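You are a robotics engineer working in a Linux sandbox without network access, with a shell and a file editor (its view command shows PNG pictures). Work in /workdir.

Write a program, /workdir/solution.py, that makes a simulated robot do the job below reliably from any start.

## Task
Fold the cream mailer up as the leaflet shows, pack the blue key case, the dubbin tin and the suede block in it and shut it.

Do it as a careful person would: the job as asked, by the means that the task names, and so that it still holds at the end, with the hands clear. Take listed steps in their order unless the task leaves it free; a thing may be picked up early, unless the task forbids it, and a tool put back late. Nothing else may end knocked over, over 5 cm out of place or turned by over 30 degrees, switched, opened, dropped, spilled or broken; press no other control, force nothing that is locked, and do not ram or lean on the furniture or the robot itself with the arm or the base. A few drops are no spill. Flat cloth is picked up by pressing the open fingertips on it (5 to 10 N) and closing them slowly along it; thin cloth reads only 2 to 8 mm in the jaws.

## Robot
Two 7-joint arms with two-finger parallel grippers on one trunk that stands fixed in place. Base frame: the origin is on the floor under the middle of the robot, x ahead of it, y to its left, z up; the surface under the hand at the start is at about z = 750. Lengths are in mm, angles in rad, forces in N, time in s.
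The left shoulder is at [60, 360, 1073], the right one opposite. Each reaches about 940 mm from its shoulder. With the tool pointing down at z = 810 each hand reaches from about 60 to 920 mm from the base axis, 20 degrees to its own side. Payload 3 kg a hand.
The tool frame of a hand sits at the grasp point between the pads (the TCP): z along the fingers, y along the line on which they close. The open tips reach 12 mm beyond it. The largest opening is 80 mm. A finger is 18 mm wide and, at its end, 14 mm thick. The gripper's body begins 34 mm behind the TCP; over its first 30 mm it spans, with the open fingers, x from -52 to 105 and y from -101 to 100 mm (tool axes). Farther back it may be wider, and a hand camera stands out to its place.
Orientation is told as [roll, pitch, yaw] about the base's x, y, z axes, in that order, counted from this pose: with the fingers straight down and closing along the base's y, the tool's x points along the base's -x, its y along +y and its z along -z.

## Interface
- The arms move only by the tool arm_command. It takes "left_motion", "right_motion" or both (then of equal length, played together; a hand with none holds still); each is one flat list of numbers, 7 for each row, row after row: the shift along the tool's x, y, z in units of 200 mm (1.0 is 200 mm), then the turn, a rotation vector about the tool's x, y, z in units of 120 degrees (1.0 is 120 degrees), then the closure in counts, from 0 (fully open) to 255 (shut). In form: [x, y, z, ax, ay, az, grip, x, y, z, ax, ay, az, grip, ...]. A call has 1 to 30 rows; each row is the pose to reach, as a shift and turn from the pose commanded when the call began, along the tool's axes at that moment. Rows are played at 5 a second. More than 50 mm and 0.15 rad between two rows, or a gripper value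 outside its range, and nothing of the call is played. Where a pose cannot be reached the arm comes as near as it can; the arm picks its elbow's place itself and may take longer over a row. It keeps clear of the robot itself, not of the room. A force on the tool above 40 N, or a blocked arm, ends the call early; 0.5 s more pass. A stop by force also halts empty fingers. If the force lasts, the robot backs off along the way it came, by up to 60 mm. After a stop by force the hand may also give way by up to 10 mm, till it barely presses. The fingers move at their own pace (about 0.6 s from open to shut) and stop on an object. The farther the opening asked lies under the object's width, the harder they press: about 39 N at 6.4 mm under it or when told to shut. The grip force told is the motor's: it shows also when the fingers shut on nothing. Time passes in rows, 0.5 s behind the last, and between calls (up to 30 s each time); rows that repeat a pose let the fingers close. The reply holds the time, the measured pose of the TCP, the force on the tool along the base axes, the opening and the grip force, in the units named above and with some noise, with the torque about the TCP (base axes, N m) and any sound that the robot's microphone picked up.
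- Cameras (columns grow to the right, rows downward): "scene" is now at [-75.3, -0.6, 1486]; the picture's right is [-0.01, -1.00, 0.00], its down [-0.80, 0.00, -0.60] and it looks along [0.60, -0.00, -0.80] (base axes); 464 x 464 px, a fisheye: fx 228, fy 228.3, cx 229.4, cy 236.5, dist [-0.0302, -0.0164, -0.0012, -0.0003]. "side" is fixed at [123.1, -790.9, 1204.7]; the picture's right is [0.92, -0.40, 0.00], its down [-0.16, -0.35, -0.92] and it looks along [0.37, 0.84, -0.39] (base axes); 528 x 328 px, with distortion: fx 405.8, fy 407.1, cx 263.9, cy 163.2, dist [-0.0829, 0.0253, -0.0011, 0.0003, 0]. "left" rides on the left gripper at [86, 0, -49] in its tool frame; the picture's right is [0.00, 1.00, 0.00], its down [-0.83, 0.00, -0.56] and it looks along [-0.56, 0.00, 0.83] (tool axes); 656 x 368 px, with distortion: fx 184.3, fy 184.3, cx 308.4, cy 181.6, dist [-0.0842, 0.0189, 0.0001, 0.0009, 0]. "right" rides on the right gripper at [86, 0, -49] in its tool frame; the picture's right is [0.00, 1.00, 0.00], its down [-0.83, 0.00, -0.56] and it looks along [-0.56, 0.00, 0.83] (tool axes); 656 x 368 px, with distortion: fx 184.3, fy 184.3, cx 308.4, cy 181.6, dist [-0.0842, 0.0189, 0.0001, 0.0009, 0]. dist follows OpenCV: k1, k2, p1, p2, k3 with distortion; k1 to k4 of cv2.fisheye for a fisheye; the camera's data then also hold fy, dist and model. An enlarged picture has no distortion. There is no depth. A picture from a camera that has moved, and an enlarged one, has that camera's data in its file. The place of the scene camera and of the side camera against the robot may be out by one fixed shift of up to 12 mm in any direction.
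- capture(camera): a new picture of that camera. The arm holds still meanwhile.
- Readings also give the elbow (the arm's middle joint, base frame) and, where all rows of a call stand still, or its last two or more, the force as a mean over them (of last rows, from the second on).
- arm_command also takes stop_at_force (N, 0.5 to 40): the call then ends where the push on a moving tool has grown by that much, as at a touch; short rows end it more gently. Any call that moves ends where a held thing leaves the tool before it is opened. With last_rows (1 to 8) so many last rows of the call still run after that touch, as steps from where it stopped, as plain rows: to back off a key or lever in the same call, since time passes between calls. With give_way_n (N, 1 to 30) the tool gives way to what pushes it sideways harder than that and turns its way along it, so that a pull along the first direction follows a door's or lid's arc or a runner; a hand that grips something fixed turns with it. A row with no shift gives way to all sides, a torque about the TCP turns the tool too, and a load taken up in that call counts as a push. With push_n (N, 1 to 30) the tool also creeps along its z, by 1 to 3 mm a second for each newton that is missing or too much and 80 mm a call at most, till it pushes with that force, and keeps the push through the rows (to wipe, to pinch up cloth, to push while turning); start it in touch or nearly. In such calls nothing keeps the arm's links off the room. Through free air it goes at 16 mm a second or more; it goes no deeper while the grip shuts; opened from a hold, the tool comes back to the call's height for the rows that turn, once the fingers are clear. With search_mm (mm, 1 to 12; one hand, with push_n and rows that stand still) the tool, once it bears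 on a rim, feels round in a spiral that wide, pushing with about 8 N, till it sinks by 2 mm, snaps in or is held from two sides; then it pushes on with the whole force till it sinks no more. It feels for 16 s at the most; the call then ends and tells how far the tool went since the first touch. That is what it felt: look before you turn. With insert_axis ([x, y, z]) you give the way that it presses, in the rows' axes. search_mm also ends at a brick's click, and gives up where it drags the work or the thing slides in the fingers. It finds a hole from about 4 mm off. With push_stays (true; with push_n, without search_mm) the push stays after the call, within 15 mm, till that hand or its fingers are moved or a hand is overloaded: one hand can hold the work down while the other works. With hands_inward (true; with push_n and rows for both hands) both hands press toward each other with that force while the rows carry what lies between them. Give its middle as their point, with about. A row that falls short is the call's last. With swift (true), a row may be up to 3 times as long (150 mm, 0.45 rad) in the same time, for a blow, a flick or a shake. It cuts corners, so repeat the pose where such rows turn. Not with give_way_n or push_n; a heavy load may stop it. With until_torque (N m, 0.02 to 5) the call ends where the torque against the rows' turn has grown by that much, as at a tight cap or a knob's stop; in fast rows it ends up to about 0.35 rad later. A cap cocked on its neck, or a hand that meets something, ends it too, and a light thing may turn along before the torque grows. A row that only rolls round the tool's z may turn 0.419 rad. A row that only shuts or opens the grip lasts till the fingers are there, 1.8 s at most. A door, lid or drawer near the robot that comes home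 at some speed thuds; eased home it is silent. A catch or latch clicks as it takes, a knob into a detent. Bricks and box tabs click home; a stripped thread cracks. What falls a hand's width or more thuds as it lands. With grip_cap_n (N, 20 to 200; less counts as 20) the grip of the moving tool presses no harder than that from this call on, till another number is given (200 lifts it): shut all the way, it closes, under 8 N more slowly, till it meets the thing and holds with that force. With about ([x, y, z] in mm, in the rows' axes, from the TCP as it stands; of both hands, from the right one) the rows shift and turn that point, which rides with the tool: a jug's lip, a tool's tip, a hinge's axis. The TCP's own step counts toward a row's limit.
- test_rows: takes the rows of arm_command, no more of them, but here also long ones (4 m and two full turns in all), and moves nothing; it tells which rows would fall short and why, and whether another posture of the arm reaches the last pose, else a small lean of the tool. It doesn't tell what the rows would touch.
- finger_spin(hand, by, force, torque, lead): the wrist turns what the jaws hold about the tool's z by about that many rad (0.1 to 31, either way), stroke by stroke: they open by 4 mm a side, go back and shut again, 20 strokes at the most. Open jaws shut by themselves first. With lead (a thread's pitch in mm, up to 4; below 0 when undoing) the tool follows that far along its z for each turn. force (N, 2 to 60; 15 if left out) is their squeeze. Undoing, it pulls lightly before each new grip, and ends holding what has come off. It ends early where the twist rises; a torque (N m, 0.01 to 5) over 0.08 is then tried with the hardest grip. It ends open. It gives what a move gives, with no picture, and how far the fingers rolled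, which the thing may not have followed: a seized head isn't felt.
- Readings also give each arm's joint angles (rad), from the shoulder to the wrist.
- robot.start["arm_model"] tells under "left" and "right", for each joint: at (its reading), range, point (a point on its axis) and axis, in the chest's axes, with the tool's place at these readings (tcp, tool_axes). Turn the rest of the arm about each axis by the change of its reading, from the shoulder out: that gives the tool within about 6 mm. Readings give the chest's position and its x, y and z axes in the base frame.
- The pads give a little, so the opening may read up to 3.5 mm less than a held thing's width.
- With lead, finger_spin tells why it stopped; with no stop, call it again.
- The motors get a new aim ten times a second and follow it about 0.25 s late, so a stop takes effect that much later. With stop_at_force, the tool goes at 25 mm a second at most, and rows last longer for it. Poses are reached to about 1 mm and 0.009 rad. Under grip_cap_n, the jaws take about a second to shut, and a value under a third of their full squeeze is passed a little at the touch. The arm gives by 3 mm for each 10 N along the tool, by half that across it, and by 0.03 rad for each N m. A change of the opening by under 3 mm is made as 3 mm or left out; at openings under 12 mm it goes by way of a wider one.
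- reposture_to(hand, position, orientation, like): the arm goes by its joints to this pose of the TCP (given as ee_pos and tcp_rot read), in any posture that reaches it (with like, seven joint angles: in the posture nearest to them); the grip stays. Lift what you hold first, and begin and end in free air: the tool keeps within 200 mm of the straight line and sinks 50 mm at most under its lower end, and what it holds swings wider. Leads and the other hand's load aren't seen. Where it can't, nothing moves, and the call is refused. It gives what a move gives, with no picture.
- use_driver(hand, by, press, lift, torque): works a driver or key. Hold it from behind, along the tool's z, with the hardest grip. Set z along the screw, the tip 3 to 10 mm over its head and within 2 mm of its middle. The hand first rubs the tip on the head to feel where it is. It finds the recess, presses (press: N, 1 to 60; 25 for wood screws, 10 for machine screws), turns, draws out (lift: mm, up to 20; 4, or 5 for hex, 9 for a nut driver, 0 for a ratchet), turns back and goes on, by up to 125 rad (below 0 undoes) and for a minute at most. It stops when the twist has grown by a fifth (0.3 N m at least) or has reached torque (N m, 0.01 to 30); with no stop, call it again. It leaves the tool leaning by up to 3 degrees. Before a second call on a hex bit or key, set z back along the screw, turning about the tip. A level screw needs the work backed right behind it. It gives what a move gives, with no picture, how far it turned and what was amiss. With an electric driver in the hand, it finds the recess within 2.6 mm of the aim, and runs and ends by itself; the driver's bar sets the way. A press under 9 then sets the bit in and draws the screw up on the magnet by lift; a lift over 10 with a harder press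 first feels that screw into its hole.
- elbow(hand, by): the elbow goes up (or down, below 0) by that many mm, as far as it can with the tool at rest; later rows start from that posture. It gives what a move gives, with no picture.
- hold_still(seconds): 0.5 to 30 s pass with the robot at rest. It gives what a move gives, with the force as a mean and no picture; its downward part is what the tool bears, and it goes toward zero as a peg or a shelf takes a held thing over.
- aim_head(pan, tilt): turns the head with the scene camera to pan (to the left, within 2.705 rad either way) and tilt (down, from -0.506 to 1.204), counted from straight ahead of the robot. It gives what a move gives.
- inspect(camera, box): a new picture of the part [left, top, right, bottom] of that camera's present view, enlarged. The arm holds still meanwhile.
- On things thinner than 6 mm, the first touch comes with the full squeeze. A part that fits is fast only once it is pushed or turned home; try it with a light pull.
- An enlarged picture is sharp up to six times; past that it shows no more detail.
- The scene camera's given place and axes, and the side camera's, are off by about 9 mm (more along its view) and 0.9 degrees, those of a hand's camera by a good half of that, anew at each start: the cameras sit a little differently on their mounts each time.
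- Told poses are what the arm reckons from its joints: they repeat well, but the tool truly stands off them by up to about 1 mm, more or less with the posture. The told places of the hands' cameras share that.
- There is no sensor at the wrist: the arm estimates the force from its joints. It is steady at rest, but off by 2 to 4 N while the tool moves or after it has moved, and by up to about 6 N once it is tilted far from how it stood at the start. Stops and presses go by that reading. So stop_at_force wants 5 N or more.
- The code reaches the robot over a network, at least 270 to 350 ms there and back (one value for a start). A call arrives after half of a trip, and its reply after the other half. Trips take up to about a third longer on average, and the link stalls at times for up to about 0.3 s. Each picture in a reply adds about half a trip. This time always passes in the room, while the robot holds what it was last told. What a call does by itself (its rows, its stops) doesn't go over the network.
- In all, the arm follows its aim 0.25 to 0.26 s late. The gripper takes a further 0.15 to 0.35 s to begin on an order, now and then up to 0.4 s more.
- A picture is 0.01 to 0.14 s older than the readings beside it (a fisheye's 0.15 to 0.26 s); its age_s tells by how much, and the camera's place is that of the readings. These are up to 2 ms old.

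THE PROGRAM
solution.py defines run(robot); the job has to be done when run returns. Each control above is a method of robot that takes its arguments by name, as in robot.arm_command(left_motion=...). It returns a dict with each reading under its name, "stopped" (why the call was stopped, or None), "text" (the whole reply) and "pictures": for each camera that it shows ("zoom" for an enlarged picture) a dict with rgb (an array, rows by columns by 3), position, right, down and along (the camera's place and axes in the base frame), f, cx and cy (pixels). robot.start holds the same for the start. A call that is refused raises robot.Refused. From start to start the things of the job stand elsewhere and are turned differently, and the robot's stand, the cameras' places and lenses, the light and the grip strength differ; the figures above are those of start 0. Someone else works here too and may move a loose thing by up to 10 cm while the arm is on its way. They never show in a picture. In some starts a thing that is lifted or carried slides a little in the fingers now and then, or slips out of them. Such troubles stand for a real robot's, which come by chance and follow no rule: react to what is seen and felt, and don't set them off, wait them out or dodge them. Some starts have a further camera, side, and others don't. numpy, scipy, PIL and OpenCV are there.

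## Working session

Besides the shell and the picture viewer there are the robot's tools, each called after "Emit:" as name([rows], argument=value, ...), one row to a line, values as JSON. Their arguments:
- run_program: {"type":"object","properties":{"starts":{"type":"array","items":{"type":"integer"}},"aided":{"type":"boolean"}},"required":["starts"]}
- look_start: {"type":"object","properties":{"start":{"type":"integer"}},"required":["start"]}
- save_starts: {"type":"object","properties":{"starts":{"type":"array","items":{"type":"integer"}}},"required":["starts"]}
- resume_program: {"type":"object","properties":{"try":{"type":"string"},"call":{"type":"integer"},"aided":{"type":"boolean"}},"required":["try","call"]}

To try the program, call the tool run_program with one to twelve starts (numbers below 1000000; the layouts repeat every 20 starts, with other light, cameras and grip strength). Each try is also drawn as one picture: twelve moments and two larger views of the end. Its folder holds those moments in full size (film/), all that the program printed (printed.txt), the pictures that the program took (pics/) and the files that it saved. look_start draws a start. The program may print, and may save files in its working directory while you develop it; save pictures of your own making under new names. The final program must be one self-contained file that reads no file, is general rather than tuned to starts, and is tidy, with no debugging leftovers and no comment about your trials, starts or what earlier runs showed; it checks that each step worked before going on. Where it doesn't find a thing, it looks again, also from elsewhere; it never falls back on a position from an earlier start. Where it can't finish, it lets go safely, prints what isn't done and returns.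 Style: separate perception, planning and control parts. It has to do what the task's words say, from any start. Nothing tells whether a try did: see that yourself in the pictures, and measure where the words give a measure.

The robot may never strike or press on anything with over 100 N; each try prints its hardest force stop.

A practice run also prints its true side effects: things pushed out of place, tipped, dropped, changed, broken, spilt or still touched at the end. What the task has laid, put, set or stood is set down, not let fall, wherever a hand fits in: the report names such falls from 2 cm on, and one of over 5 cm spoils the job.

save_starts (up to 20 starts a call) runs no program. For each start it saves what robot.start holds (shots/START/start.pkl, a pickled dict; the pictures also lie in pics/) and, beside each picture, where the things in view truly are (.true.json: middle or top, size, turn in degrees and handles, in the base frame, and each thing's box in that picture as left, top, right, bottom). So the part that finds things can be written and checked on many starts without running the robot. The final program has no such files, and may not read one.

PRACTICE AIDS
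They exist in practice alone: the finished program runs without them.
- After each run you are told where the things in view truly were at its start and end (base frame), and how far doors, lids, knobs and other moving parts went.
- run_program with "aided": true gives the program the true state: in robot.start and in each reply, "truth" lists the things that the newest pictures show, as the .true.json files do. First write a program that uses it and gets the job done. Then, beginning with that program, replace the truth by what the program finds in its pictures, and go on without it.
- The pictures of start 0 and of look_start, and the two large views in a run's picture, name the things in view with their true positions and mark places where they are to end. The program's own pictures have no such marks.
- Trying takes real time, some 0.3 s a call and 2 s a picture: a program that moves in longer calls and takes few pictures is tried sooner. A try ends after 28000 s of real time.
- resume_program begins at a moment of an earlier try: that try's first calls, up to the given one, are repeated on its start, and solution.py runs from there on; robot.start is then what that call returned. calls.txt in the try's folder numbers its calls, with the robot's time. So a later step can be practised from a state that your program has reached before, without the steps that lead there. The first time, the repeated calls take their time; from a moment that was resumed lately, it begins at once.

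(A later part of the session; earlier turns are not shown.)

```bash
cd /workdir; cat src/a_geometry.py src/b_perception.py
```

```text
"""Fold a roll-end mailer from its flat blank, pack three things in it and shut it.

The program has four parts: geometry (the blank and the hand), perception (what the pictures
show), planning (where to work and how each stroke runs) and control (moving and checking).
Lengths are in mm and angles in degrees.
"""
import re
from collections import namedtuple
from contextlib import suppress
from dataclasses import dataclass, field, replace

import cv2
import numpy as np
from scipy.spatial import KDTree
from scipy.spatial.transform import Rotation

# =================================================================================================
# Geometry
# =================================================================================================

TABLE_Z = 750.0
TIP = 12.0              # the fingertips reach this far beyond the tool point
PAD = 18.0              # height and width of a finger pad
FINGER = 14.0           # thickness of a fingertip
FLANGE = 207.0          # the arm's last link begins this far behind the tool point
BOARD = 3.0             # thickness of the card
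THING_HEIGHT = 17.0
X, Y, Z = np.eye(3)
HANDS = ('left', 'right')
OTHER = {'left': 'right', 'right': 'left'}
SIDE = {'left': -1, 'right': 1}
SQUARE = -90.0          # yaw of a mailer whose front wall faces the robot

THING_SIZE = {'blue key case': (95, 50), 'dubbin tin': (48, 48), 'suede block': (62, 30)}


def sin(angle):
    return np.sin(np.radians(angle))


def cos(angle):
    return np.cos(np.radians(angle))


def wrap(angle, low=-180.0):
    return (angle - low) % 360 + low


def turn(axis, angle):
    return Rotation.from_rotvec(np.radians(angle) * np.asarray(axis, float)).as_matrix()


def rectangle(x0, x1, y0, y1):
    return [(x0, y0), (x1, y0), (x1, y1), (x0, y1)]


# A panel of the flat blank. The mailer's frame has its origin under the middle of the floor,
# x toward the right wall and y toward the lid. `outward` points from the crease into the panel.
Panel = namedtuple('Panel', 'parent crease outward outline')


def blank_panels():
    ear = [(90, 59), (135, 59), (140, 64), (140, 99), (116, 113), (90, 115)]
    wing = [(82, 120), (90, 122), (98, 125.5), (106, 132), (114, 141), (122, 152), (132, 166),
            (132, 202), (82, 220)]
    tuck = [(-77, 227), (77, 227), (77, 259), (71, 274), (55, 281), (-55, 281), (-71, 274),
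            (-77, 259)]
    inner = [(161, -54.5), (218.5, -51.5), (218.5, 51.5), (161, 54.5)]
    panels = {
        'floor': Panel(None, None, None, rectangle(-93.2, 93.2, -56.5, 56.5)),
        'front': Panel('floor', (0, -56.5), (0, -1), rectangle(-90, 90, -116.8, -56.5)),
        'back': Panel('floor', (0, 56.5), (0, 1), rectangle(-90, 90, 56.5, 117.3)),
        'lid': Panel('back', (0, 117.3), (0, 1), rectangle(-82, 82, 117.3, 227)),
        'tuck': Panel('lid', (0, 227), (0, 1), tuck)}
    for side, sign in SIDE.items():
        for name, parent, crease, outline in (
                ('front ear', 'front', 90, [(x, -y) for x, y in ear]),
                ('back ear', 'back', 90, ear),
                ('wing', 'lid', 82, wing),
                ('outer', 'floor', 93.2, rectangle(93.2, 154.2, -58, 58)),
                ('top', f'{side} outer', 154.2, rectangle(154.2, 161, -55, 55)),
                ('inner', f'{side} top', 161, inner)):
            panels[f'{side} {name}'] = Panel(parent, (sign * crease, 0), (sign, 0),
                                             [(sign * x, y) for x, y in outline])
    return panels


PANELS = blank_panels()
FLAT_OUTLINE = np.array([(x, y, 0) for panel in PANELS.values() for x, y in panel.outline])
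BLANK_MIDDLE = np.array([0, 70.0, 0])


def hinge(name, angle):
    """The 4 x 4 motion of a panel against its parent."""
    panel = PANELS[name]
    motion = np.eye(4)
    if panel.parent and angle:
        pivot = np.array([*panel.crease, BOARD / 2])
        motion[:3, :3] = turn((panel.outward[1], -panel.outward[0], 0), angle)
        motion[:3, 3] = pivot - motion[:3, :3] @ pivot
    return motion


def spot(name, x, y, *angles):
    """Where a point on the outside of a panel is, given the folds from the floor out to it."""
    point = np.array([x, y, 0, 1.0])
    for angle in reversed(angles):
        point = hinge(name, angle) @ point
        name = PANELS[name].parent
    return point[:3]


@dataclass
class Frame:
    """A place on the table with a heading."""
    x: float
    y: float
    yaw: float

    @property
    def origin(self):
        return np.array([self.x, self.y, TABLE_Z])

    @property
    def axes(self):
        return turn(Z, self.yaw)

    def to_world(self, points):
        return np.asarray(points, float) @ self.axes.T + self.origin

    def to_local(self, points):
        return (np.asarray(points, float) - self.origin) @ self.axes


@dataclass
class Mailer(Frame):
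    folds: dict = field(default_factory=lambda: dict.fromkeys(PANELS, 0.0))

    def folded(self, folds):
        return replace(self, folds={**self.folds, **folds})

    def motions(self):
        """For each panel, the motion from the flat blank's coordinates to the world."""
        place = np.eye(4)
        place[:3, :3], place[:3, 3] = self.axes, self.origin
        motions = {None: place}
        for name, panel in PANELS.items():
            motions[name] = motions[panel.parent] @ hinge(name, self.folds[name])
        return np.array([motions[name] for name in PANELS])

    def outlines(self):
        return [np.array([(x, y, BOARD / 2, 1) for x, y in panel.outline]) @ motion[:3].T
                for panel, motion in zip(PANELS.values(), self.motions())]


# What a hand is told: its tool point, its axes and the opening of its jaws.
Aim = namedtuple('Aim', 'tcp axes width')


def tool(azimuth, lean=0.0, tilt=0.0):
    """Axes of a hand that points down with its camera toward `azimuth`.

    `lean` swings the fingers toward the camera's side, `tilt` swings them along the jaws' line.
    """
    return turn(Z, azimuth) @ turn(Y, -lean) @ turn(X, tilt) @ np.diag([1.0, -1, -1])


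def aim(point, axes, width, across=0.0, up=0.0, camera_side=0.0):
    """The aim that puts a place on the fingers, counted from between the tips, at `point`."""
    return Aim(np.asarray(point, float) - axes @ (camera_side, across, TIP - up), axes, width)


def tip_of(target):
    return target.tcp + TIP * target.axes[:, 2]


def moved(target, by):
    return target._replace(tcp=target.tcp + by)


def drawn_back(target, by):
    return moved(target, -by * target.axes[:, 2])


def jaws(target, width):
    return target._replace(width=width)


def swung(target, pivot, axis, angle):
    rotation = turn(axis, angle)
    return Aim(pivot + rotation @ (target.tcp - pivot), rotation @ target.axes, target.width)


def between(first, last, longest, widest):
    """Evenly spaced aims after `first` and up to `last`, with steps no longer or wider than given."""
    shift = last.tcp - first.tcp
    spin = Rotation.from_matrix(first.axes.T @ last.axes).as_rotvec(degrees=True)
    count = int(max(np.linalg.norm(shift) / longest, np.linalg.norm(spin) / widest) - 1e-6) + 1
    return [Aim(first.tcp + share * shift, first.axes @ turn(spin, share), last.width)
            for share in np.arange(1, count + 1) / count]


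def through(aims, longest, widest):
    return [step for ends in zip(aims, aims[1:]) for step in between(*ends, longest, widest)]


def mirrored(target):
    mirror = np.diag([-1.0, 1, 1])
    return Aim(mirror @ target.tcp, mirror @ target.axes @ np.diag([1.0, -1, 1]), target.width)


def flipped(target):
    """The same fingers in the same places, with the camera on the other side."""
    return target._replace(axes=target.axes @ np.diag([-1.0, -1, 1]))


def azimuth_of(target):
    return np.degrees(np.arctan2(target.axes[0, 1], -target.axes[1, 1]))


def lean_of(target):
    return np.degrees(np.arcsin(np.clip(target.axes[2, 0], -1, 1)))


def placed(frame, target):
    return Aim(frame.to_world(target.tcp), frame.axes @ target.axes, target.width)


def unplaced(frame, target):
    return Aim(frame.to_local(target.tcp), frame.axes.T @ target.axes, target.width)


def hand_boxes(width):
    """Middles and half sizes of boxes that cover a hand, in its tool frame."""
    boxes = [(-31, 31, -101, 101, -100, -34), (-52, 52, -45, 45, -100, -34),
             (52, 105, -25, 25, -88, -34), (-50, 50, -50, 50, -320, -100)]
    for sign in (-1, 1):
        for near, far, z0, z1 in ((0, 14, -6, 12), (6, 26, -34, -6)):
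            boxes.append((-9, 9, *sorted((sign * (width / 2 + near), sign * (width / 2 + far))),
                          z0, z1))
    boxes = np.array(boxes, float)
    return (boxes[:, ::2] + boxes[:, 1::2]) / 2, (boxes[:, 1::2] - boxes[:, ::2]) / 2


def clearance(target, points):
    """The least distance from a hand to some points."""
    middles, halves = hand_boxes(target.width)
    outside = np.abs(((points - target.tcp) @ target.axes)[:, None] - middles) - halves
    distance = np.linalg.norm(np.maximum(outside, 0), axis=2) + np.minimum(outside.max(2), 0)
    return distance.min()


@dataclass
class Bench:
    """The table and the leaflet that stands on it."""
    front: float        # x of the near edge
    right: float        # y of the side edges
    left: float
    foot: np.ndarray    # the two ends of the leaflet's lower edge, the right one first

    def foot_at(self, y):
        """The x of the leaflet's lower edge, or of its nearer end."""
        return np.interp(y, self.foot[:, 1], self.foot[:, 0])

    def leaflet_points(self):
        along = self.foot[1] - self.foot[0]
        behind = np.array([along[1], -along[0]]) / np.linalg.norm(along)
        sheet = [(0.21 * z, z) for z in range(0, 291, 15)]
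        prop = [(depth, 0) for depth in range(20, 141, 20)]
        return np.array([(*(self.foot[0] + share * along + depth * behind), TABLE_Z + z)
                         for share in np.linspace(0, 1, 36) for depth, z in sheet + prop])


class Arm:
    """The joints of one arm. A posture is a row of seven angles in rad; many are moved at once."""

    def __init__(self, model, chest):
        self.points, self.tcp = np.add(model['point'], chest), np.add(model['tcp'], chest)
        self.axes, self.tool_axes = np.array(model['axis']), np.array(model['tool_axes']).T
        self.zero, self.ranges = np.array(model['at']), np.array(model['range']).T

    def forward(self, postures):
        """Tool points, tool axes, Jacobians (lengths in units of 300 mm) and the joints' places."""
        rotation, shift, points, axes = np.eye(3)[None], np.zeros(3), [], []
        for point, axis, angles in zip(self.points, self.axes, (postures - self.zero).T):
            rotation, place = (rotation @ Rotation.from_rotvec(np.outer(angles, axis)).as_matrix(),
                               rotation @ point + shift)
            shift = place - rotation @ point
            points.append(rotation @ point + shift)
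            axes.append(rotation @ axis)
        tcp = rotation @ self.tcp + shift
        jacobian = np.dstack([np.cross(axes, tcp - points) / 300, axes]).transpose(1, 2, 0)
        return tcp, rotation @ self.tool_axes, jacobian, points

    def spine(self, postures):
        """Points along the arm: elbow to wrist (the first seven), on to the flange and the palm."""
        tcp, axes, _, joints = self.forward(postures)
        flange = tcp - FLANGE * axes[..., 2]
        palm = [tcp + axes @ (0, across, -67) for across in (-70, 0, 70)]
        return np.stack([*np.linspace(joints[3], joints[4], 7), *np.linspace(flange, palm[1], 3),
                         *palm], axis=1)

    def toward(self, postures, target):
        """The postures after the least motion to a near aim, and by how many mm they miss it."""
        for _ in range(8):
            tcp, axes, jacobian, _ = self.forward(postures)
            spin = Rotation.from_matrix(target.axes @ axes.transpose(0, 2, 1)).as_rotvec()
            error = np.hstack([(target.tcp - tcp) / 300, spin])[..., None]
            if np.abs(error).max() < 0.003:
                break
            across = jacobian.transpose(0, 2, 1)
            step = across @ np.linalg.solve(jacobian @ across + 1e-3 * np.eye(6), error)
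            postures = postures + np.clip(step[..., 0], -0.4, 0.4)
        return postures, 300 * np.linalg.norm(error, axis=(1, 2))

    def room(self, postures):
        """About how many degrees are left to each joint's end, and to a singular posture."""
        to_ends = np.degrees(np.minimum(postures - self.ranges[0], self.ranges[1] - postures))
        stiffest = np.linalg.svd(self.forward(postures)[2], compute_uv=False)[:, -1]
        return np.column_stack([to_ends, 100 * stiffest])

    def swings(self, posture, target):
        """The postures at an aim with the elbow swung round either way from the given one."""
        postures, last = np.array([posture, posture]), None
        found = [posture]
        for _ in range(12):
            idle = np.linalg.svd(self.forward(postures)[2])[2][:, -1]
            last = idle * np.array([[1], [-1]]) if last is None else idle * np.sign(
                (idle * last).sum(1, keepdims=True))
            postures, _ = self.toward(postures + 0.2 * last, target)
            found += list(postures)
        return np.array(found)


# =================================================================================================
# Perception
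# =================================================================================================

class View:
    """One picture with its camera; `mount` corrects the camera's told place and axes."""

    def __init__(self, camera, picture, mount=np.zeros(6), hands=()):
        self.camera, self.picture, self.mount, self.hands = camera, picture, mount, hands
        self.height, self.width = picture['rgb'].shape[:2]
        colour = cv2.GaussianBlur(picture['rgb'].astype(np.float32), (0, 0), 0.7) + 4
        red, green, blue = np.log(colour).transpose(2, 0, 1)
        self.channels = np.dstack([red - green, green - blue, np.log(colour.mean(2))])

    def pose(self, mount=None):
        mount = self.mount if mount is None else mount
        axes = np.column_stack([self.picture[key] for key in ('right', 'down', 'along')])
        return (self.picture['position'] + axes @ mount[:3],
                axes @ Rotation.from_rotvec(np.radians(mount[3:])).as_matrix())

    def project(self, points, mount=None):
        position, axes = self.pose(mount)
        lens = self.picture
        x, y, z = np.moveaxis((points - position) @ axes, -1, 0)
        if lens.get('model') == 'fisheye':
            radius = np.hypot(x, y) + 1e-9
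            angle = np.arctan2(radius, z)
            scale = angle * np.polyval([*lens['dist'][::-1], 1], angle ** 2) / radius
            x, y = x * scale, y * scale
        else:
            x, y = x / np.maximum(z, 1), y / np.maximum(z, 1)
            if 'dist' in lens:
                k1, k2, p1, p2, k3 = lens['dist']
                r2 = x * x + y * y
                scale = np.polyval([k3, k2, k1, 1], r2)
                x, y = (x * scale + 2 * p1 * x * y + p2 * (r2 + 2 * x * x),
                        y * scale + 2 * p2 * x * y + p1 * (r2 + 2 * y * y))
        return np.stack([lens['cx'] + lens['f'] * x,
                         lens['cy'] + lens.get('fy', lens['f']) * y], axis=-1)

    def contains(self, pixels, margin=0):
        return ((pixels >= margin) & (pixels < (self.width - margin, self.height - margin))).all(-1)

    def sample(self, pixels):
        pixels = np.clip(pixels, -1e4, 1e4).astype(np.float32)
        return cv2.remap(self.channels, pixels, None, cv2.INTER_LINEAR,
                         borderMode=cv2.BORDER_REPLICATE)


class TopView:
    """A picture redrawn on a level plane: rows run along the world's y, columns along its x."""

    def __init__(self, view, middle, reach, step, height=0.0):
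        self.step, self.corner = step, np.asarray(middle[:2], float) - reach
        self.xs, self.ys = (start + np.arange(0, 2 * reach, step) for start in self.corner)
        x, y = np.meshgrid(self.xs, self.ys)
        self.points = np.dstack([x, y, np.full_like(x, TABLE_Z + height)])
        self.pixels = view.project(self.points)
        self.seen = view.contains(self.pixels)
        self.redness, self.yellowness, self.light = np.moveaxis(view.sample(self.pixels), -1, 0)

    def cells(self, points):
        return (np.asarray(points)[..., :2] - self.corner) / self.step

    def place(self, cell):
        return self.corner + self.step * np.asarray(cell)


def filled(shape, polygons, grow=0):
    mask = np.zeros(shape, np.uint8)
    for polygon in polygons:
        corners = np.round(np.clip(polygon, -1e4, 1e4) * 16).astype(np.int32)
        cv2.fillPoly(mask, [corners], 1, shift=4)
    return cv2.dilate(mask, disc(grow)) > 0


def disc(radius):
    return cv2.getStructuringElement(cv2.MORPH_ELLIPSE, (2 * round(radius) + 1,) * 2)


def find_flat_blank(view):
    """Search the whole table for the flat blank; return it and how well it matches."""
    top = TopView(view, (520, 0), 620, 5.0, BOARD)
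    paleness = top.light - 3 * top.redness
    size, best = 2 * 62 + 1, (-1, None)
    for yaw in range(0, 360, 3):
        outlines = [(outline - Frame(0, 0, yaw).to_world(BLANK_MIDDLE))[:, :2] / top.step + 62
                    for outline in Mailer(0, 0, yaw).outlines()]
        inside = cv2.morphologyEx(filled((size, size), outlines).astype(np.uint8),
                                  cv2.MORPH_CLOSE, disc(1))
        outside = cv2.dilate(inside, disc(6)) - inside
        rim = inside - cv2.erode(inside, disc(6))
        template = (rim / rim.sum() - outside / outside.sum()).astype(np.float32)
        _, score, _, cell = cv2.minMaxLoc(cv2.matchTemplate(paleness, template, cv2.TM_CCORR))
        if score > best[0]:
            x, y = top.place(np.add(cell, 62)) - (turn(Z, yaw) @ BLANK_MIDDLE)[:2]
            best = score, Mailer(x, y, wrap(yaw))
    return best[1], best[0]


def run_around(flags, index):
    """First and last index of the run of true flags around `index`."""
    gaps = np.r_[-1, np.flatnonzero(~flags), len(flags)]
    return gaps[gaps < index].max() + 1, gaps[gaps > index].min() - 1


def find_bench(view, blank):
    """The table's edges and the leaflet's foot, from the wood that shows around the flat blank."""
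    top = TopView(view, (520, 0), 620, 4.0)
    outlines = [top.cells(outline) for outline in blank.outlines()]
    card, near_card = (filled(top.seen.shape, outlines, grow) for grow in (0, 3))
    around = filled(top.seen.shape, outlines, 12) & ~near_card
    card_red, wood_red = np.median(top.redness[card]), np.median(top.redness[around])
    wood = np.abs(top.redness - wood_red) < 0.4 * (wood_red - card_red)
    wood &= top.light > np.median(top.light[around]) - 0.7
    wood = cv2.morphologyEx(wood.astype(np.uint8), cv2.MORPH_OPEN, disc(1)) > 0

    column, row = top.cells(blank.to_world(BLANK_MIDDLE)).round().astype(int)
    first, last = run_around((wood | near_card)[:, column - 25:column + 25].mean(1) > 0.4, row)
    nearest, _ = run_around(wood[first:last].mean(0) > 0.2, column)

    rows = np.arange(first + 3, last - 2)
    ys, reach = top.ys[rows], np.where(wood | card, top.xs, 0)[rows].max(1)
    span = round(380 / top.step)
    start = np.convolve(reach, np.ones(span), 'valid').argmin()
    on_foot = np.isin(rows, rows[start + 10:start + span - 10])
    for tolerance in (40, 20, 10, 8):
        line = np.polyfit(ys[on_foot], reach[on_foot], 1)
        on_foot = np.abs(reach - np.polyval(line, ys)) < tolerance
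    behind = top.cells(np.column_stack([np.polyval(line, ys) + 16, ys])).round().astype(int)
    sheet = ys[list(run_around(~wood[behind[:, 1], behind[:, 0]], start + span // 2))]
    ends = sheet.mean() + np.array([-1, 1]) * max(215, np.ptp(sheet) / 2)
    return Bench(top.xs[nearest] + 10, top.ys[first], top.ys[last],
                 np.column_stack([np.polyval(line, ends), ends]))


def find_thing(view, name, near, reach, mailer, bench):
    """The place and heading of one of the things to pack, or None if it does not show."""
    step = 1.0 if reach < 200 else 2.5
    top = TopView(view, near, reach, step, THING_HEIGHT / 2)
    x, y = top.points[..., 0], top.points[..., 1]
    hidden = [view.project(outline) for outline in mailer.outlines()]
    hidden.append(cv2.convexHull(view.project(bench.leaflet_points()).astype(np.float32))[:, 0])
    hidden = filled((view.height, view.width), hidden, 3).astype(np.uint8)
    free = cv2.remap(hidden, top.pixels.astype(np.float32), None, cv2.INTER_NEAREST) == 0
    free &= top.seen & (x > bench.front) & (y > bench.right + 8) & (y < bench.left - 8)
    if free.sum() * step ** 2 < 15000:
        return None
    redness, yellowness, light = (channel - np.median(channel[free])
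                                  for channel in (top.redness, top.yellowness, top.light))
    odd = ((np.abs(redness) > 0.09) & free).astype(np.uint8)
    odd = cv2.morphologyEx(odd, cv2.MORPH_CLOSE, disc(2.5 / step))
    odd = cv2.morphologyEx(odd, cv2.MORPH_OPEN, disc(2.5 / step))
    own_colour = {'blue key case': yellowness < -0.45,
                  'dubbin tin': redness > 0.2,
                  'suede block': (light > 0.35) & (redness < -0.09) & (yellowness > -0.22)}[name]
    length, width = THING_SIZE[name]
    best = (30, None)
    for contour in cv2.findContours(odd, cv2.RETR_LIST, cv2.CHAIN_APPROX_NONE)[0]:
        middle, sides, angle = cv2.minAreaRect(contour)
        longer, shorter = np.sort(sides)[::-1] * step
        misfit = np.hypot(longer - length - 6, shorter - width - 6)
        if misfit < best[0] and own_colour[filled(odd.shape, [contour[:, 0]])].mean() > 0.25:
            best = misfit, Frame(*top.place(middle), angle + 90 * (sides[0] < sides[1]))
    return best[1]
```

```bash
cd /workdir; cat src/c_planning.py
```

```text
# =================================================================================================
# Planning: the use of the table
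# =================================================================================================

CLEAR_OF_BOX = 260.0    # a hand works freely this far to the side of the mailer's middle
SHOULDER = np.array([60.0, 360, 1073])
CAMERA_SWEEP = {'right': 270.0, 'left': 90.0}   # middle of the azimuths that each wrist reaches


def standby(hand):
    """High beside the work, hiding none of it and with the camera on it."""
    return Aim(np.array([480.0, -300 * SIDE[hand], 1150]), tool(CAMERA_SWEEP[hand], -15), 80)


def over_blank(hand, blank, azimuth):
    x, y, _ = blank.to_world(BLANK_MIDDLE)
    return aim((x + 55 * cos(azimuth) - 15, y - 160 * SIDE[hand], TABLE_Z + 210), tool(azimuth), 80)


def route(hand, start, goal, leaflet=None):
    """The way between two aims that turns the wrist round the side it can go, off the leaflet."""
    first, last = (wrap(azimuth_of(target) - CAMERA_SWEEP[hand]) for target in (start, goal))
    halfway = between(start, goal, np.linalg.norm(goal.tcp - start.tcp) / 2 + 1e-3, np.inf)[0]
    corners = [start, goal]
    if abs(first - last) > 150:
        corners.insert(1, halfway._replace(axes=tool(CAMERA_SWEEP[hand] + (first + last) / 2)))
    way = through(corners, 39, 7.9)
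    if leaflet is not None:
        room = min(25, *(clearance(end, leaflet) - 1 for end in (start, goal)))
        for index in range(len(way) - 1):
            while clearance(way[index], leaflet) < room:
                way[index] = moved(way[index], -8 * X)
    return way + [goal]


def overreach(hand, target):
    """By how much the flange is too near its shoulder, or too far, at and just above an aim."""
    flanges = [drawn_back(target, FLANGE + by).tcp for by in (0, 100)]
    spans = np.linalg.norm(flanges - SHOULDER * (1, -SIDE[hand], 1), axis=1)
    return max(0, 340 - spans.min(), spans.max() - 745)


def standby_postures(hand, arm, posture):
    """The postures in which an arm can wait at its standby, the one nearest to `posture` first."""
    postures = np.array([posture])
    tcp, axes, _, _ = arm.forward(postures)
    for step in route(hand, Aim(tcp[0], axes[0], 80), standby(hand)):
        postures, _ = arm.toward(postures, step)
    return arm.swings(postures[0], standby(hand))


def ranked_postures(hand, arm, postures, aims, other_arm):
    """Unlike postures at the standby, by the strain of going from there through some aims and back.

    Strain is a joint near its end, a forearm near the other arm or an elbow near the trunk. The
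    first of the postures is the present one and the second the natural one; both are preferred.
    """
    way = (route(hand, standby(hand), aims[0]) + through(aims, 40, 10)
           + route(hand, aims[-1], standby(hand)))
    strain, moving = 0, postures
    for step in way:
        moving, miss = arm.toward(moving, step)
        forearm = arm.spine(moving)[:, :7]
        gap = np.linalg.norm(forearm[:, :, None] - other_arm, axis=-1).min(axis=(1, 2))
        elbow, wrist = forearm[:, 0], forearm[:, -1]
        strain = np.maximum(strain, np.column_stack([
            13 - arm.room(moving), 5 * miss, (200 - gap) / 4, (-130 - elbow[:, 0]) / 8,
            (150 - wrist[:, 0]) / 4, (200 + SIDE[hand] * elbow[:, 1]) / 40]))
    cost = (strain ** 2).sum(1) / 8 + 3 * np.linalg.norm(postures - postures[1], axis=1)
    cost[0] -= 1
    ranked = []
    for posture in postures[np.argsort(cost)]:
        if all(np.linalg.norm(posture - better) > 0.7 for better in ranked):
            ranked.append(posture)
    return ranked


def work_places(bench):
    """Where the blank lies to have its back raised, and where the rest is done."""
    middle = (bench.left + bench.right) / 2
    y = float(np.clip(0, middle - 60, middle + 60))
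    near = max(min(bench.foot_at([y - 90, y + 90]).min() - 372, 430), bench.front + 58)
    far = min(bench.foot_at([y - 200, y + 200]).min() - 225, max(near + 40, 490))
    off_left_shoulder = np.clip(345 - near, 0, 50)
    return Frame(min(near, far), y - off_left_shoulder, SQUARE), Frame(far, y, SQUARE)


def slide_path(start, goal, bench):
    """Poses that take the flat blank to its goal, off the leaflet and on the table."""
    outline = np.vstack([FLAT_OUTLINE, [(x, -160, 0) for x in (-70, 70)]])
    spin = wrap(goal.yaw - start.yaw)
    first, last = start.to_world(BLANK_MIDDLE), goal.to_world(BLANK_MIDDLE)
    path = []
    for share in np.linspace(0, 1, int(abs(spin) / 8 + np.linalg.norm(last - first) / 40) + 2):
        yaw = start.yaw + share * spin
        pose = Frame(*(first + share * (last - first) - turn(Z, yaw) @ BLANK_MIDDLE)[:2], yaw)
        if abs(spin) > 40:
            pose.x += max(0, bench.front - pose.to_world(FLAT_OUTLINE)[:, 0].min())
        x, y, _ = pose.to_world(outline).T
        by_leaflet = (y > bench.foot[0, 1] - 40) & (y < bench.foot[1, 1] + 40)
        pose.x -= np.max((x + 30 - bench.foot_at(y))[by_leaflet], initial=0)
        path.append(pose)
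    return path + [goal]


def split_path(path):
    """Cut a path into legs that a wrist can turn through without a new grip."""
    if abs(wrap(path[-1].yaw - path[0].yaw)) <= 125:
        return [path]
    cut = next(i for i, pose in enumerate(path) if abs(wrap(path[-1].yaw - pose.yaw)) < 100)
    return [path[:cut + 1], path[cut:]]


def finely(path):
    """Poses along a path at which no part of the blank moves fast, easing in and out."""
    poses = np.array([(pose.x, pose.y, pose.yaw) for pose in path])
    poses[:, 2] = np.unwrap(poses[:, 2], period=360)
    steps = np.diff(poses, axis=0)
    along = np.r_[0, np.cumsum(np.hypot(*steps[:, :2].T) + 4.4 * np.abs(steps[:, 2]) + 1e-6)]
    count = int(along[-1] / 24) + 1
    stops = np.r_[0, 0.3, 1:count, count - 0.3, count] / count * along[-1]
    return [Frame(*(np.interp(stop, along, column) for column in poses.T)) for stop in stops]


def front_grip(mailer, goal_yaw):
    """The hand for the front wall of a turned blank, and whether it is used turned round."""
    spin = wrap(goal_yaw - mailer.yaw)
    hand = 'left' if mailer.to_world((0, -60, 0))[1] > 40 else 'right'
    azimuth = mailer.yaw + (180 if hand == 'left' else 0)
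    return hand, abs(wrap(azimuth + spin / 2 - CAMERA_SWEEP[hand])) > 90


def thing_points(name, thing):
    length, width = THING_SIZE[name]
    share = 0.7 if length == width else 1.0
    return thing.to_world([(x * length * share, y * width * share, z)
                           for x in np.linspace(-0.5, 0.5, 9) for y in np.linspace(-0.5, 0.5, 5)
                           for z in (8, THING_HEIGHT)])


def card_points(mailer):
    return np.array([a + (b - a) * share for outline in mailer.outlines()
                     for a, b in zip(outline, np.roll(outline, 1, axis=0))
                     for share in np.linspace(0, 1, 12)])


# A way to take a thing: the aim with open jaws, the thing's size between them, and how easy it is.
Grasp = namedtuple('Grasp', 'open span merit')


def choose_grasp(hand, name, thing, obstacles, to_pack):
    """The grasp with the most room. To be packed, a thing is held upright and across its width."""
    length, width = THING_SIZE[name]
    options = []
    for heading in range(0, 360, 30 if length == width else 90):
        azimuth, span = thing.yaw + heading, length if heading % 180 else width
        if abs(wrap(azimuth - CAMERA_SWEEP[hand])) > 125 or span > (width if to_pack else 65):
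            continue
        for lean in (0,) if to_pack else (0, -20, 20, -35, 35):
            target = aim(thing.to_world((0, 0, 4.5 + 9 * abs(sin(lean)))), tool(azimuth, lean),
                         min(80, span + 24))
            room = min(clearance(drawn_back(target, by), obstacles) for by in (0, 30, 65, 100))
            merit = (min(room, 15) - overreach(hand, target) / 3 - abs(lean) / 10
                     - abs(wrap(azimuth - 180)) / 60 - (span - width) / 8)
            options.append(Grasp(target, span, merit))
    return max(options, key=lambda grasp: grasp.merit)


def parking_room(name, xy, swept, work, bench, others):
    """How far places on the table are from everything that a waiting thing must keep off."""
    radius = np.hypot(*THING_SIZE[name]) / 2 - 4
    x, y = xy.T
    room = [KDTree(swept[:, :2]).query(xy)[0] - radius - 15,
            np.abs(y - work.y) - CLEAR_OF_BOX,
            x - bench.front - radius - 10,
            np.minimum(y - bench.right, bench.left - y) - THING_SIZE[name][1] / 2 - 15]
    room += [np.hypot(x - other.x, y - other.y) - radius - 55 for other in others]
    return np.min(room, axis=0)


def parking_aim(hand, name, grasp, swept, work, bench, others):
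    """Where to put a held thing down: the nearest place out of the way that is easy to fetch from."""
    edge = bench.left if hand == 'left' else bench.right
    xy = np.array([(x, y) for x in np.arange(bench.front, work.x + 300, 10)
                   for y in np.linspace(work.y, edge, 45)])
    room = parking_room(name, xy, swept, work, bench, others)
    leaflet, tip, lean = bench.leaflet_points(), tip_of(grasp.open), lean_of(grasp.open)
    azimuths = [180, CAMERA_SWEEP[hand]]
    fetched = azimuths if grasp.span == THING_SIZE[name][1] else azimuths[::-1]
    cost = np.hypot(*(xy - tip[:2]).T) + 50 * np.maximum(0, 12 - room)
    for x, y in xy[np.argsort(cost)]:
        for azimuth, later in zip(azimuths, fetched):
            goal = aim((x, y, tip[2] + 0.5), tool(azimuth, lean), 0)
            fetch = aim((x, y, tip[2]), tool(later), 80)
            if not overreach(hand, goal) + overreach(hand, fetch) and min(
                    clearance(target, leaflet) for target in (goal, drawn_back(goal, 100), fetch)) > 30:
                return goal


# =================================================================================================
# Planning: strokes
#
# A stroke is a list of aims in the mailer's frame, written for the right hand. The left hand
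# plays its mirror image.
# =================================================================================================

def press_flat():
    """Hold the blank down by the flat side wall."""
    axes = tool(0, -12)
    return [aim((211, 0, z), axes, 70, camera_side=8) for z in (70, 9, 9, 6, 4.5, 3, 1.5, 0, -1.5)]


def over_floor(mailer):
    """The space that a hand needs to work over the middle of the mailer."""
    return mailer.to_world([(x, y, z) for x in (-40, 40) for y in (-120, -40, 40)
                            for z in (220, 320, 420)])


def lift_off(held):
    return [moved(held, 10 * Z), moved(held, 120 * Z)]


class Pry:
    """Lifting a flap by its edge.

    One fingertip lies against the edge while the other presses the card behind the crease. The
    jaws squeeze lightly and the hand rocks on the pressing finger, so that the edge goes up with it.
    Meanwhile the hand shoves the card along: the table's friction holds the edge against the pad.
    """
    # The flap's direction, its crease, its length and the place along it for the fingers.
    FLAPS = {'front': (-1, -56.5, 60.3, -35), 'tuck': (1, 227, 54, -20)}
    SQUEEZE = 3.6

    def __init__(self, flap, angle=0.0):
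        self.out, self.crease, self.length, self.x = self.FLAPS[flap]
        self.reach, height = self.length * cos(angle), self.length * sin(angle)
        self.flat = height < 4
        self.behind = 5 if height < 7 else 18
        self.on_pad = np.clip(height, 0, 9)
        self.raised = max(0, height - 9)
        self.slant = np.degrees(np.arcsin(self.raised / (self.reach + self.behind + 11)))

    def look(self):
        return aim((self.x + 50, self.crease + self.out * 10, 150), tool(0), 80)

    def straddle(self):
        width = min(76, self.reach + self.behind)

        def at(gap, z, tilt):
            return aim((self.x, self.crease + self.out * (self.reach + gap), z + self.raised),
                       tool(0, 0, self.out * (tilt + self.slant)), width, -self.out * width / 2)

        return ([at(6, z, -3.5) for z in (60, 7, 7, 4.5, 3, 2)] + [at(gap, 1, -3.5) for gap in (4, 2, 0)]
                + [at(-1.5, *step) for step in ((0.8, -3), (0.5, -2), (-0.5, -1), (-2.5, 0.3),
                                                (-5, 0.5), (-5, 0.5))])

    def rocked(self, held, angle):
        pivot = held.tcp + held.axes @ (0, self.out * (held.width / 2 + 11), 9)
        return swung(held, pivot, X, self.out * angle)

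    def levelling(self, measured):
        """The rocking that brings the free fingertip to just above the table."""
        below = self.out * measured.axes[2, 1] * (measured.width + 14)
        if not self.flat or 1.9 < below < 2.35:
            return 0.0
        return 0.5 if below > 2.35 else np.degrees((below - 2.15) / (measured.width + 14))

    def lever(self, held):
        """The jaws close only as far as the edge comes nearer, or the pressing finger would skid."""
        def span(tilt):
            back = self.behind + 11
            return (back * cos(tilt) + np.sqrt(self.length ** 2 - (back * sin(tilt) + self.on_pad) ** 2)
                    + 3 * np.radians(tilt))

        stroke = []
        for tilt in (0, 0, 0, 2, 5, 8, 12, 16, 20, 24, 28, 32):
            if tilt and tilt <= self.slant:
                continue
            tilt = max(tilt, self.slant)
            nearer = span(self.slant) - span(tilt)
            step = self.rocked(held, tilt - self.slant)
            shove = np.interp(len(stroke), (0, 2, 11), (1.5, 4, 10)) if self.flat else 0.6
            inward = nearer / 2 + 3 * np.radians(tilt - self.slant) + shove
            stroke.append(Aim(step.tcp - self.out * inward * Y - min(tilt / 12, 1.5) * Z, step.axes,
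                              held.width - self.SQUEEZE - 3.05 * int(nearer / 3.05 + 0.4)))
        return stroke

    def leave(self, held):
        return [jaws(moved(held, z * Z), held.width + 4) for z in (5, 12, 18)] + [
            aim((self.x, self.crease + self.out * (self.length - 36), 45), tool(0), 78), self.look()]


def front_spot(x, up, angle):
    return spot('front', x, -56.5 - up, angle)


def hook_front(angle):
    """Get a pad under the lifted front wall and close the jaws until it stands between them."""
    x, edge = -35, front_spot(0, 60.3, angle)[1]

    def under(y, z, width):
        return aim((x, y, z), tool(0), width, across=width / 2)

    def holding(fold, up=46, width=None):
        natural = (PAD + BOARD * cos(fold)) * cos(fold) / sin(fold) + BOARD * sin(fold)
        target = aim(front_spot(x, up, fold), tool(0), natural, across=natural / 2, up=PAD)
        return target if width is None else jaws(target, width)

    return ([under(edge - 6, z, 62) for z in (60, 10, 10, 4.5)] + [under(edge + 8, 4.5, 48)] * 4
            + [holding(fold) for fold in (35, 35, 45, 45, 45, 58, 58, 75, 75, 75)]
            + [holding(90, width=0)] * 4 + [holding(90, up, 0) for up in (39, 33, 33)])


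def bend_front(held):
    """Bend the pinched front wall inward and let it go where it will stay."""
    pivot = np.array([0, -56.5, BOARD / 2])
    stroke = [swung(held, pivot, X, 90 - fold) for fold in (100, 110, 120, 122, 122, 90, 80, 64)]
    return stroke + [jaws(stroke[-1], 40)] * 2 + [jaws(moved(stroke[-1], 60 * Z), 40)]


def pinch_front(angle, x, lean, up):
    """Take the standing front wall between the jaws."""
    def at(fold, along, width):
        middle = (front_spot(x, along, fold) + 1.5 * np.array([0, sin(fold), cos(fold)]))
        return aim(middle, tool(0, lean), width)

    first = at(angle, up + 12, 54)
    above = [drawn_back(first, by) for by in (85, 15)]
    return above + [first, at((angle + 90) / 2, up, 54)] + [at(90, up, 0)] * 5


def unpinch(held, width):
    return [jaws(held, width)] * 3 + [jaws(drawn_back(held, 100), width)]


def crease_front(angle):
    """Push the front wall far inward: the way in, the last steps and the way out."""
    def at(fold, above=0):
        return aim(front_spot(35, 52, fold) + above * Z, tool(0, 0, np.clip(97 - fold, 0, 33)),
                   30, across=15)

    folds = [angle - 8] + list(np.linspace(angle, 130, 9))
    return ([at(angle - 8, 40)], [at(fold) for fold in folds],
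            [at(fold) for fold in (138, 144, 150, 155)],
            [at(130), at(110), at(97)] + [aim((35, -62, z), tool(0), 30) for z in (60, 110)])


def raise_back(tuck):
    """Hook the tuck flap and swing the lid up, then push the back wall far inward."""
    def point(x, along, back, lid, flap):
        y = 56.5 + along
        name = 'back' if y < 117.3 else 'lid' if y < 227 else 'tuck'
        return spot(name, x, y, *(back, lid, flap)[:('back', 'lid', 'tuck').index(name) + 1])

    def rear(place, width, tilt=0, up=0.0):
        return aim(place, tool(0, 0, tilt), width, across=-width / 2, up=up)

    def shut(x, along, back, lid, tilt):
        return aim(point(x, along, back, lid, 0), tool(0, 0, tilt), 0, across=12)

    edge = point(0, 224.8, 0, 0, tuck)[1]
    hook = [rear((-40, edge + 7, z), 58, -2) for z in (60, 6, 6, 3, 1.2)]
    hook += [rear((-40, edge - 3, 1.2), 58, -2)] * 3 + [rear((-40, edge - 9, 3), 58)]
    swing = [rear(point(-40, 209, back, min(10, back + 4), tuck + 6), 44 if back > 4 else 58, 0, 17.5)
             for back in (0, 3, 6, 10, 15, 22, 30, 38, 45, 52, 60, 68, 75)]
    swing += [rear(point(-40, along, back, 10, tuck + 5), 44, tilt)
              for back, tilt, along in ((85, -5, 196), (95, -15, 196), (105, -28, 198),
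                                        (112, -37, 200), (118, -42, 200))]
    swing += [rear(point(-40, 200, 118, 10, tuck + 5), width, -42) for width in (33, 22, 11, 0, 0, 0)]
    push = [shut(-40, 165, 118, 8, -42), shut(-30, 125, 120, 6, -42), shut(0, 85, 124, 3, -38),
            shut(20, 54, 130, 0, -28)]
    steps = [shut(20, 53, back, 0, -20) for back in (138, 144, 150, 155)]
    away = [shut(20, 53, 135, 0, -25), shut(20, 55, 115, 0, -40), shut(20, 60, 95, 0, -52),
            aim((20, 142, 102), tool(0, 0, -40), 0), aim((210, 150, 200), tool(0), 0)]
    return hook + swing, push, steps, away


# Fold of a back ear, and with it the hand's azimuth, lean and tilt and the height of the touch.
BACK_EAR_TURN = np.array([(-5, 18, -28, 2, 29), (25, 0, -29, 0, 29), (55, -17, -30, -2, 29),
                          (85, -35, -26, -6, 32), (100, -48, -20, -8, 35), (115, -60, -15, -7, 36),
                          (130, -70, -12, -5, 36), (145, -82, -11, -3, 36), (160, -90, -12, -6, 35)])


def fold_back_ear(back):
    """Sweep the ear round with one finger of the open hand: the way in, the sweep, the way out."""
    def at(fold, offset=(0, 0, 0), wall=78):
        azimuth, lean, tilt, up = (np.interp(fold, BACK_EAR_TURN[:, 0], column)
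                                   for column in BACK_EAR_TURN.T[1:])
        return aim(spot('right back ear', 130, 56.5 + up, wall, fold) + offset,
                   tool(azimuth, lean, tilt), 76, across=-38, up=3, camera_side=-8)

    return ([at(-5, offset, min(back, 78)) for offset in ((55, 8, 90), (35, 8, 4), (0, 7, 0))],
            [at(fold) for fold in (-5, 10, 25, 40, 55, 70, 85, 100, 115, 130, 140, 148, 155, 155, 155)],
            [at(140), at(125), at(110), at(100, (0, -5, 10)), at(100, (0, -10, 50)),
             aim((150, -50, 130), tool(-60), 76)])


def fold_front_ear():
    """Sweep the ear round with the shut fingers: the way in, the sweep, the way out."""
    def at(fold, offset=(0, 0, 0)):
        axes = tool(-90, np.interp(fold, (0, 45, 100), (-22, -18, 0)),
                    np.interp(fold, (0, 45, 100, 140), (0, -25, -26, -14)))
        touch = spot('right front ear', 130, -56.5 - np.interp(fold, (0, 90), (24, 28)), 76, fold)
        return aim(touch + offset, axes, 0, across=14 * np.clip(4 * sin(fold), -1, 1), up=4,
                   camera_side=-9 * np.clip(4 * cos(fold), -1, 1))

    return ([at(0, (0, -25, 80)), at(0, (0, -14, 0))],
            [at(fold) for fold in (0, 15, 30, 45, 60, 75, 90, 105, 120, 135, 150, 160, 160, 160)],
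            [at(140), at(120), at(100), at(85), at(80, (6, 0, 50)),
             aim((200, -40, 140), tool(-80), 0)])


def tip_blank(held, angles):
    """With the front wall in the jaws, lift the far side of the blank."""
    return [swung(held, np.array([93.0, 0, 0]), Y, angle) for angle in angles]


def at_wall(point, tilt, width, across=0.0, up=0.0):
    return aim(np.add(point, (0, -10, 0)), tool(-90, 0, -tilt), width, across, up)


def wall_spot(along, *folds):
    return spot('right inner', 161 + along, 0, *folds)


def ramp(point):
    """The shut fingers, slanted so that a side wall rides up on them."""
    return at_wall(point, 42, 0, 16, 12)


def beside_wall():
    return aim((250, -20, 160), tool(-90), 0)


def raise_wall():
    """From under the side wall, stand it up."""
    return ([ramp(wall_spot(57.5, *folds)) for folds in ((35, 4, 3), (45, 5, 4), (53, 6, 5))]
            + [at_wall(wall_spot(45, *folds), tilt, 0, 14)
               for folds, tilt in (((65, 6, 5), 42), ((78, 6, 5), 38), ((90, 8, 6), 32))])


def lower_wall():
    return (raise_wall()[-2:2:-1] + [at_wall(wall_spot(45, fold, 0, 0), 42, 0, 14)
                                     for fold in (55, 42, 35)]
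            + [ramp((235, 0, 66)), beside_wall()])


def raise_wall_again(outer):
    start = np.clip(outer - 8, 25, 70)
    first = at_wall(wall_spot(45, start, 0, 0), 42, 0, 14)
    return [moved(first, 40 * X), first] + [
        at_wall(wall_spot(45, *folds), tilt, 0, 14)
        for folds, tilt in (((45, 0, 0), 42), ((60, 0, 0), 42), ((75, 3, 2), 38), ((90, 8, 6), 32))
        if folds[0] > start]


def roll_wall():
    """Bend the top of the side wall over, then close the jaws to bring the inner wall down."""
    def inside(top, inner, along, tilt):
        point = wall_spot(along, 90, top, inner)
        width = (95.2 - point[0] - PAD * min(0, sin(tilt))) / cos(tilt)
        return at_wall(point, tilt, width, width / 2)

    over = [at_wall(wall_spot(45, 90, top, inner), tilt, width, 14 + width / 2)
            for top, inner, tilt, width in ((15, 8, 28, 16), (22, 10, 25, 32), (30, 10, 22, 48),
                                            (45, 10, 20, 52), (60, 10, 17, 52), (72, 10, 14, 52))]
    down = [inside(*step) for step in ((88, 12, 37, 8), (94, 22, 39, 2), (96, 34, 40, -4),
                                       (96, 46, 40, -8), (96, 56, 40, -8), (96, 62, 40, -8))
            for _ in range(2)]
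    sweep = [jaws(at_wall((94.7, 0, 45.5), tilt, width, -width / 2, PAD), told)
             for width, tilt, told in ((23, -8, 18), (21, -6, 15), (19, -4, 12), (17, -2, 12),
                                       (15, 0, 7), (13, 1, 7), (11, 1, 3), *[(9.4, 0, 3)] * 3)]
    return over, down, sweep


def astride_wall(z, width):
    """Over the rolled wall, whose top meets the palm when the tips are about 18 mm up."""
    return at_wall((89.8, 0, z), 0, width)


def clear_wall():
    return [astride_wall(20, 50)] * 3 + [astride_wall(30, 50), at_wall((100, -10, 110), 0, 50)]


def to_level():
    """Turn the hand from pointing down to pointing at the mailer's side."""
    return [aim((200, -40, 200), tool(-90), 80), aim((190, 0, 150), tool(180, 86), 80)]


def square_walls():
    """Press on the ears' upper corners and draw them together, which stands both walls upright."""
    def at(x, z, width):
        return aim((x, 0, z), tool(180, 87), width, camera_side=-9)

    return ([at(140, 85, 80), at(100, 72, 80), at(88, 67, 80)],
            [at(88, z, width) for z, width in ((64, 80), (62, 80), (61, 72), (60, 64), (59, 56),
                                               (58, 48), (57, 40), (56.5, 40), (56.5, 40))])


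def leave_walls():
    return [aim((x, 0, z), tool(180, 87), width, camera_side=-9)
            for x, z, width in ((88, 66, 40), (100, 74, 60), (150, 90, 80))] + to_level()[::-1]


# Where each thing goes along the mailer, and the tilt of the hand that keeps its palm off the walls.
BERTHS = {'blue key case': (-42, -12), 'dubbin tin': (41, 12), 'suede block': (0, 0)}


def gateway(side):
    """A point on the way between the box and a thing that passes in front of the lid's wings."""
    return aim((side * CLEAR_OF_BOX, -30, 95), tool(-90), 0)


def into_box(x, tilt):
    """The way down to where a thing is let go; the palm then just clears the walls."""
    def at(share, y, z, lean):
        return aim((share * x, y, z), tool(-90, lean, tilt), 0)

    return [at(0.6, -30, 85, -8), at(0.6, 0, 80, -8), at(0.6, 0, 62, -8), at(0.85, 0, 45, -4),
            at(1, 0, 26, 0), at(1, 0, 23.5, 0)]


LID_UP = 88.7           # fold of the back wall in the finished tray


def lid_direction(angle):
    return np.array([0, cos(angle), sin(angle)])


def lid_point(x, along, lid=0.0):
    return (np.array([x, 56.5, BOARD / 2]) + 60.8 * lid_direction(LID_UP)
            + along * lid_direction(LID_UP + lid))


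def fold_flap(crease, outward, axes, first, last, radius, slant=0.0):
    """Fold a flap of the upright lid with the leading finger, ending with the jaws astride it."""
    inward = lid_direction(LID_UP + 90)
    leading = np.sign(axes[:, 1] @ inward)

    def face(fold, along):
        return (crease + along * (cos(fold) * outward + sin(fold) * inward)
                + BOARD / 2 * (sin(fold) * outward - cos(fold) * inward))

    def at(fold, width, offset=0.0):
        back = FINGER if fold < 90 + slant else 0
        return aim(face(fold, radius + back * cos(slant)) + offset, axes, width,
                   across=leading * (width / 2 + back))

    def squeezing(fold):
        span = ((face(fold, radius) - crease) @ inward + BOARD / 2) / cos(slant)
        return at(fold, max(0, span + np.interp(fold, (120, 150), (6, 0))))

    folds = [fold for fold in (100, 112, 124, 135, 146, 157, 168, 175) if fold <= last]
    first = min(first, 65)
    behind = 16 * (sin(first) * outward - cos(first) * inward)
    return ([at(first, 0, behind + 60 * outward), at(first, 0, behind)],
            [at(*step) for step in zip(np.linspace(first, 88, 7), (0, 10, 20, 30, 38, 38, 38))]
            + [squeezing(fold) for fold in folds + folds[-1:] * 3])


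def beside_wing():
    return [aim((220, -30, 170), tool(-90), 0), aim((220, 40, 150), tool(180, 80), 0)]


def fold_wing(angle):
    return fold_flap(lid_point(82, 62), X, tool(180, 80), angle, 175, 27)


def leave_wing(held):
    return [jaws(moved(held, offset), width)
            for offset, width in (((0, -8, 0), 25), ((0, -15, 0), 42), ((20, -15, 0), 42),
                                  ((130, -15, 0), 42))]


def lean_on_wall():
    """Hold the box down by the top of its side wall, clear of the lid."""
    return [aim((x, -8, z), tool(180, 83), 64, camera_side=-9)
            for x, z in ((150, 90), (96, 72), (90.5, 68), (90.5, 68), (90.5, 64), (90.5, 62),
                         (90.5, 60), (90.5, 60))]


def over_tuck():
    return [aim((200, 20, 270), tool(-90), 0), aim((100, 60, 280), tool(0), 0)]


def fold_tuck(angle):
    return fold_flap(lid_point(30, 109.7), lid_direction(LID_UP), turn(X, -25) @ tool(0),
                     angle, 112, 25, 25)


def lid_and_tuck(lid, tuck, tilt, wider=0.0):
    """One fingertip on the lid and the other on the tuck flap, holding their angle."""
    crease, heading = lid_point(30, 109.7, lid), LID_UP + lid
    axes = turn(X, tilt) @ tool(0)
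    touch = (crease + 25 * lid_direction(heading + tuck)
             + BOARD / 2 * lid_direction(heading + tuck - 90))
    inward = lid_direction(heading + 90)
    width = ((touch - crease) @ inward + BOARD / 2) / (axes[:, 1] @ inward)
    return aim(touch - width * axes[:, 1], axes, width + wider, across=-(width + wider) / 2)


def lower_lid():
    """Bring the tuck flap in behind the front wall, then let it go and press the lid home."""
    return ([lid_and_tuck(lid, 112, lid - 25) for lid in (*range(0, 31, 5), 38, 46, 54, 60, 66, 72)],
            [lid_and_tuck(lid, 112, tilt, wider)
             for lid, tilt, wider in ((72, 47, 10), (73, 44, 22), (76, 38, 26), (80, 32, 26),
                                      (85, 28, 26), (89, 25, 26), (92, 25, 26), (93, 25, 26))])
```

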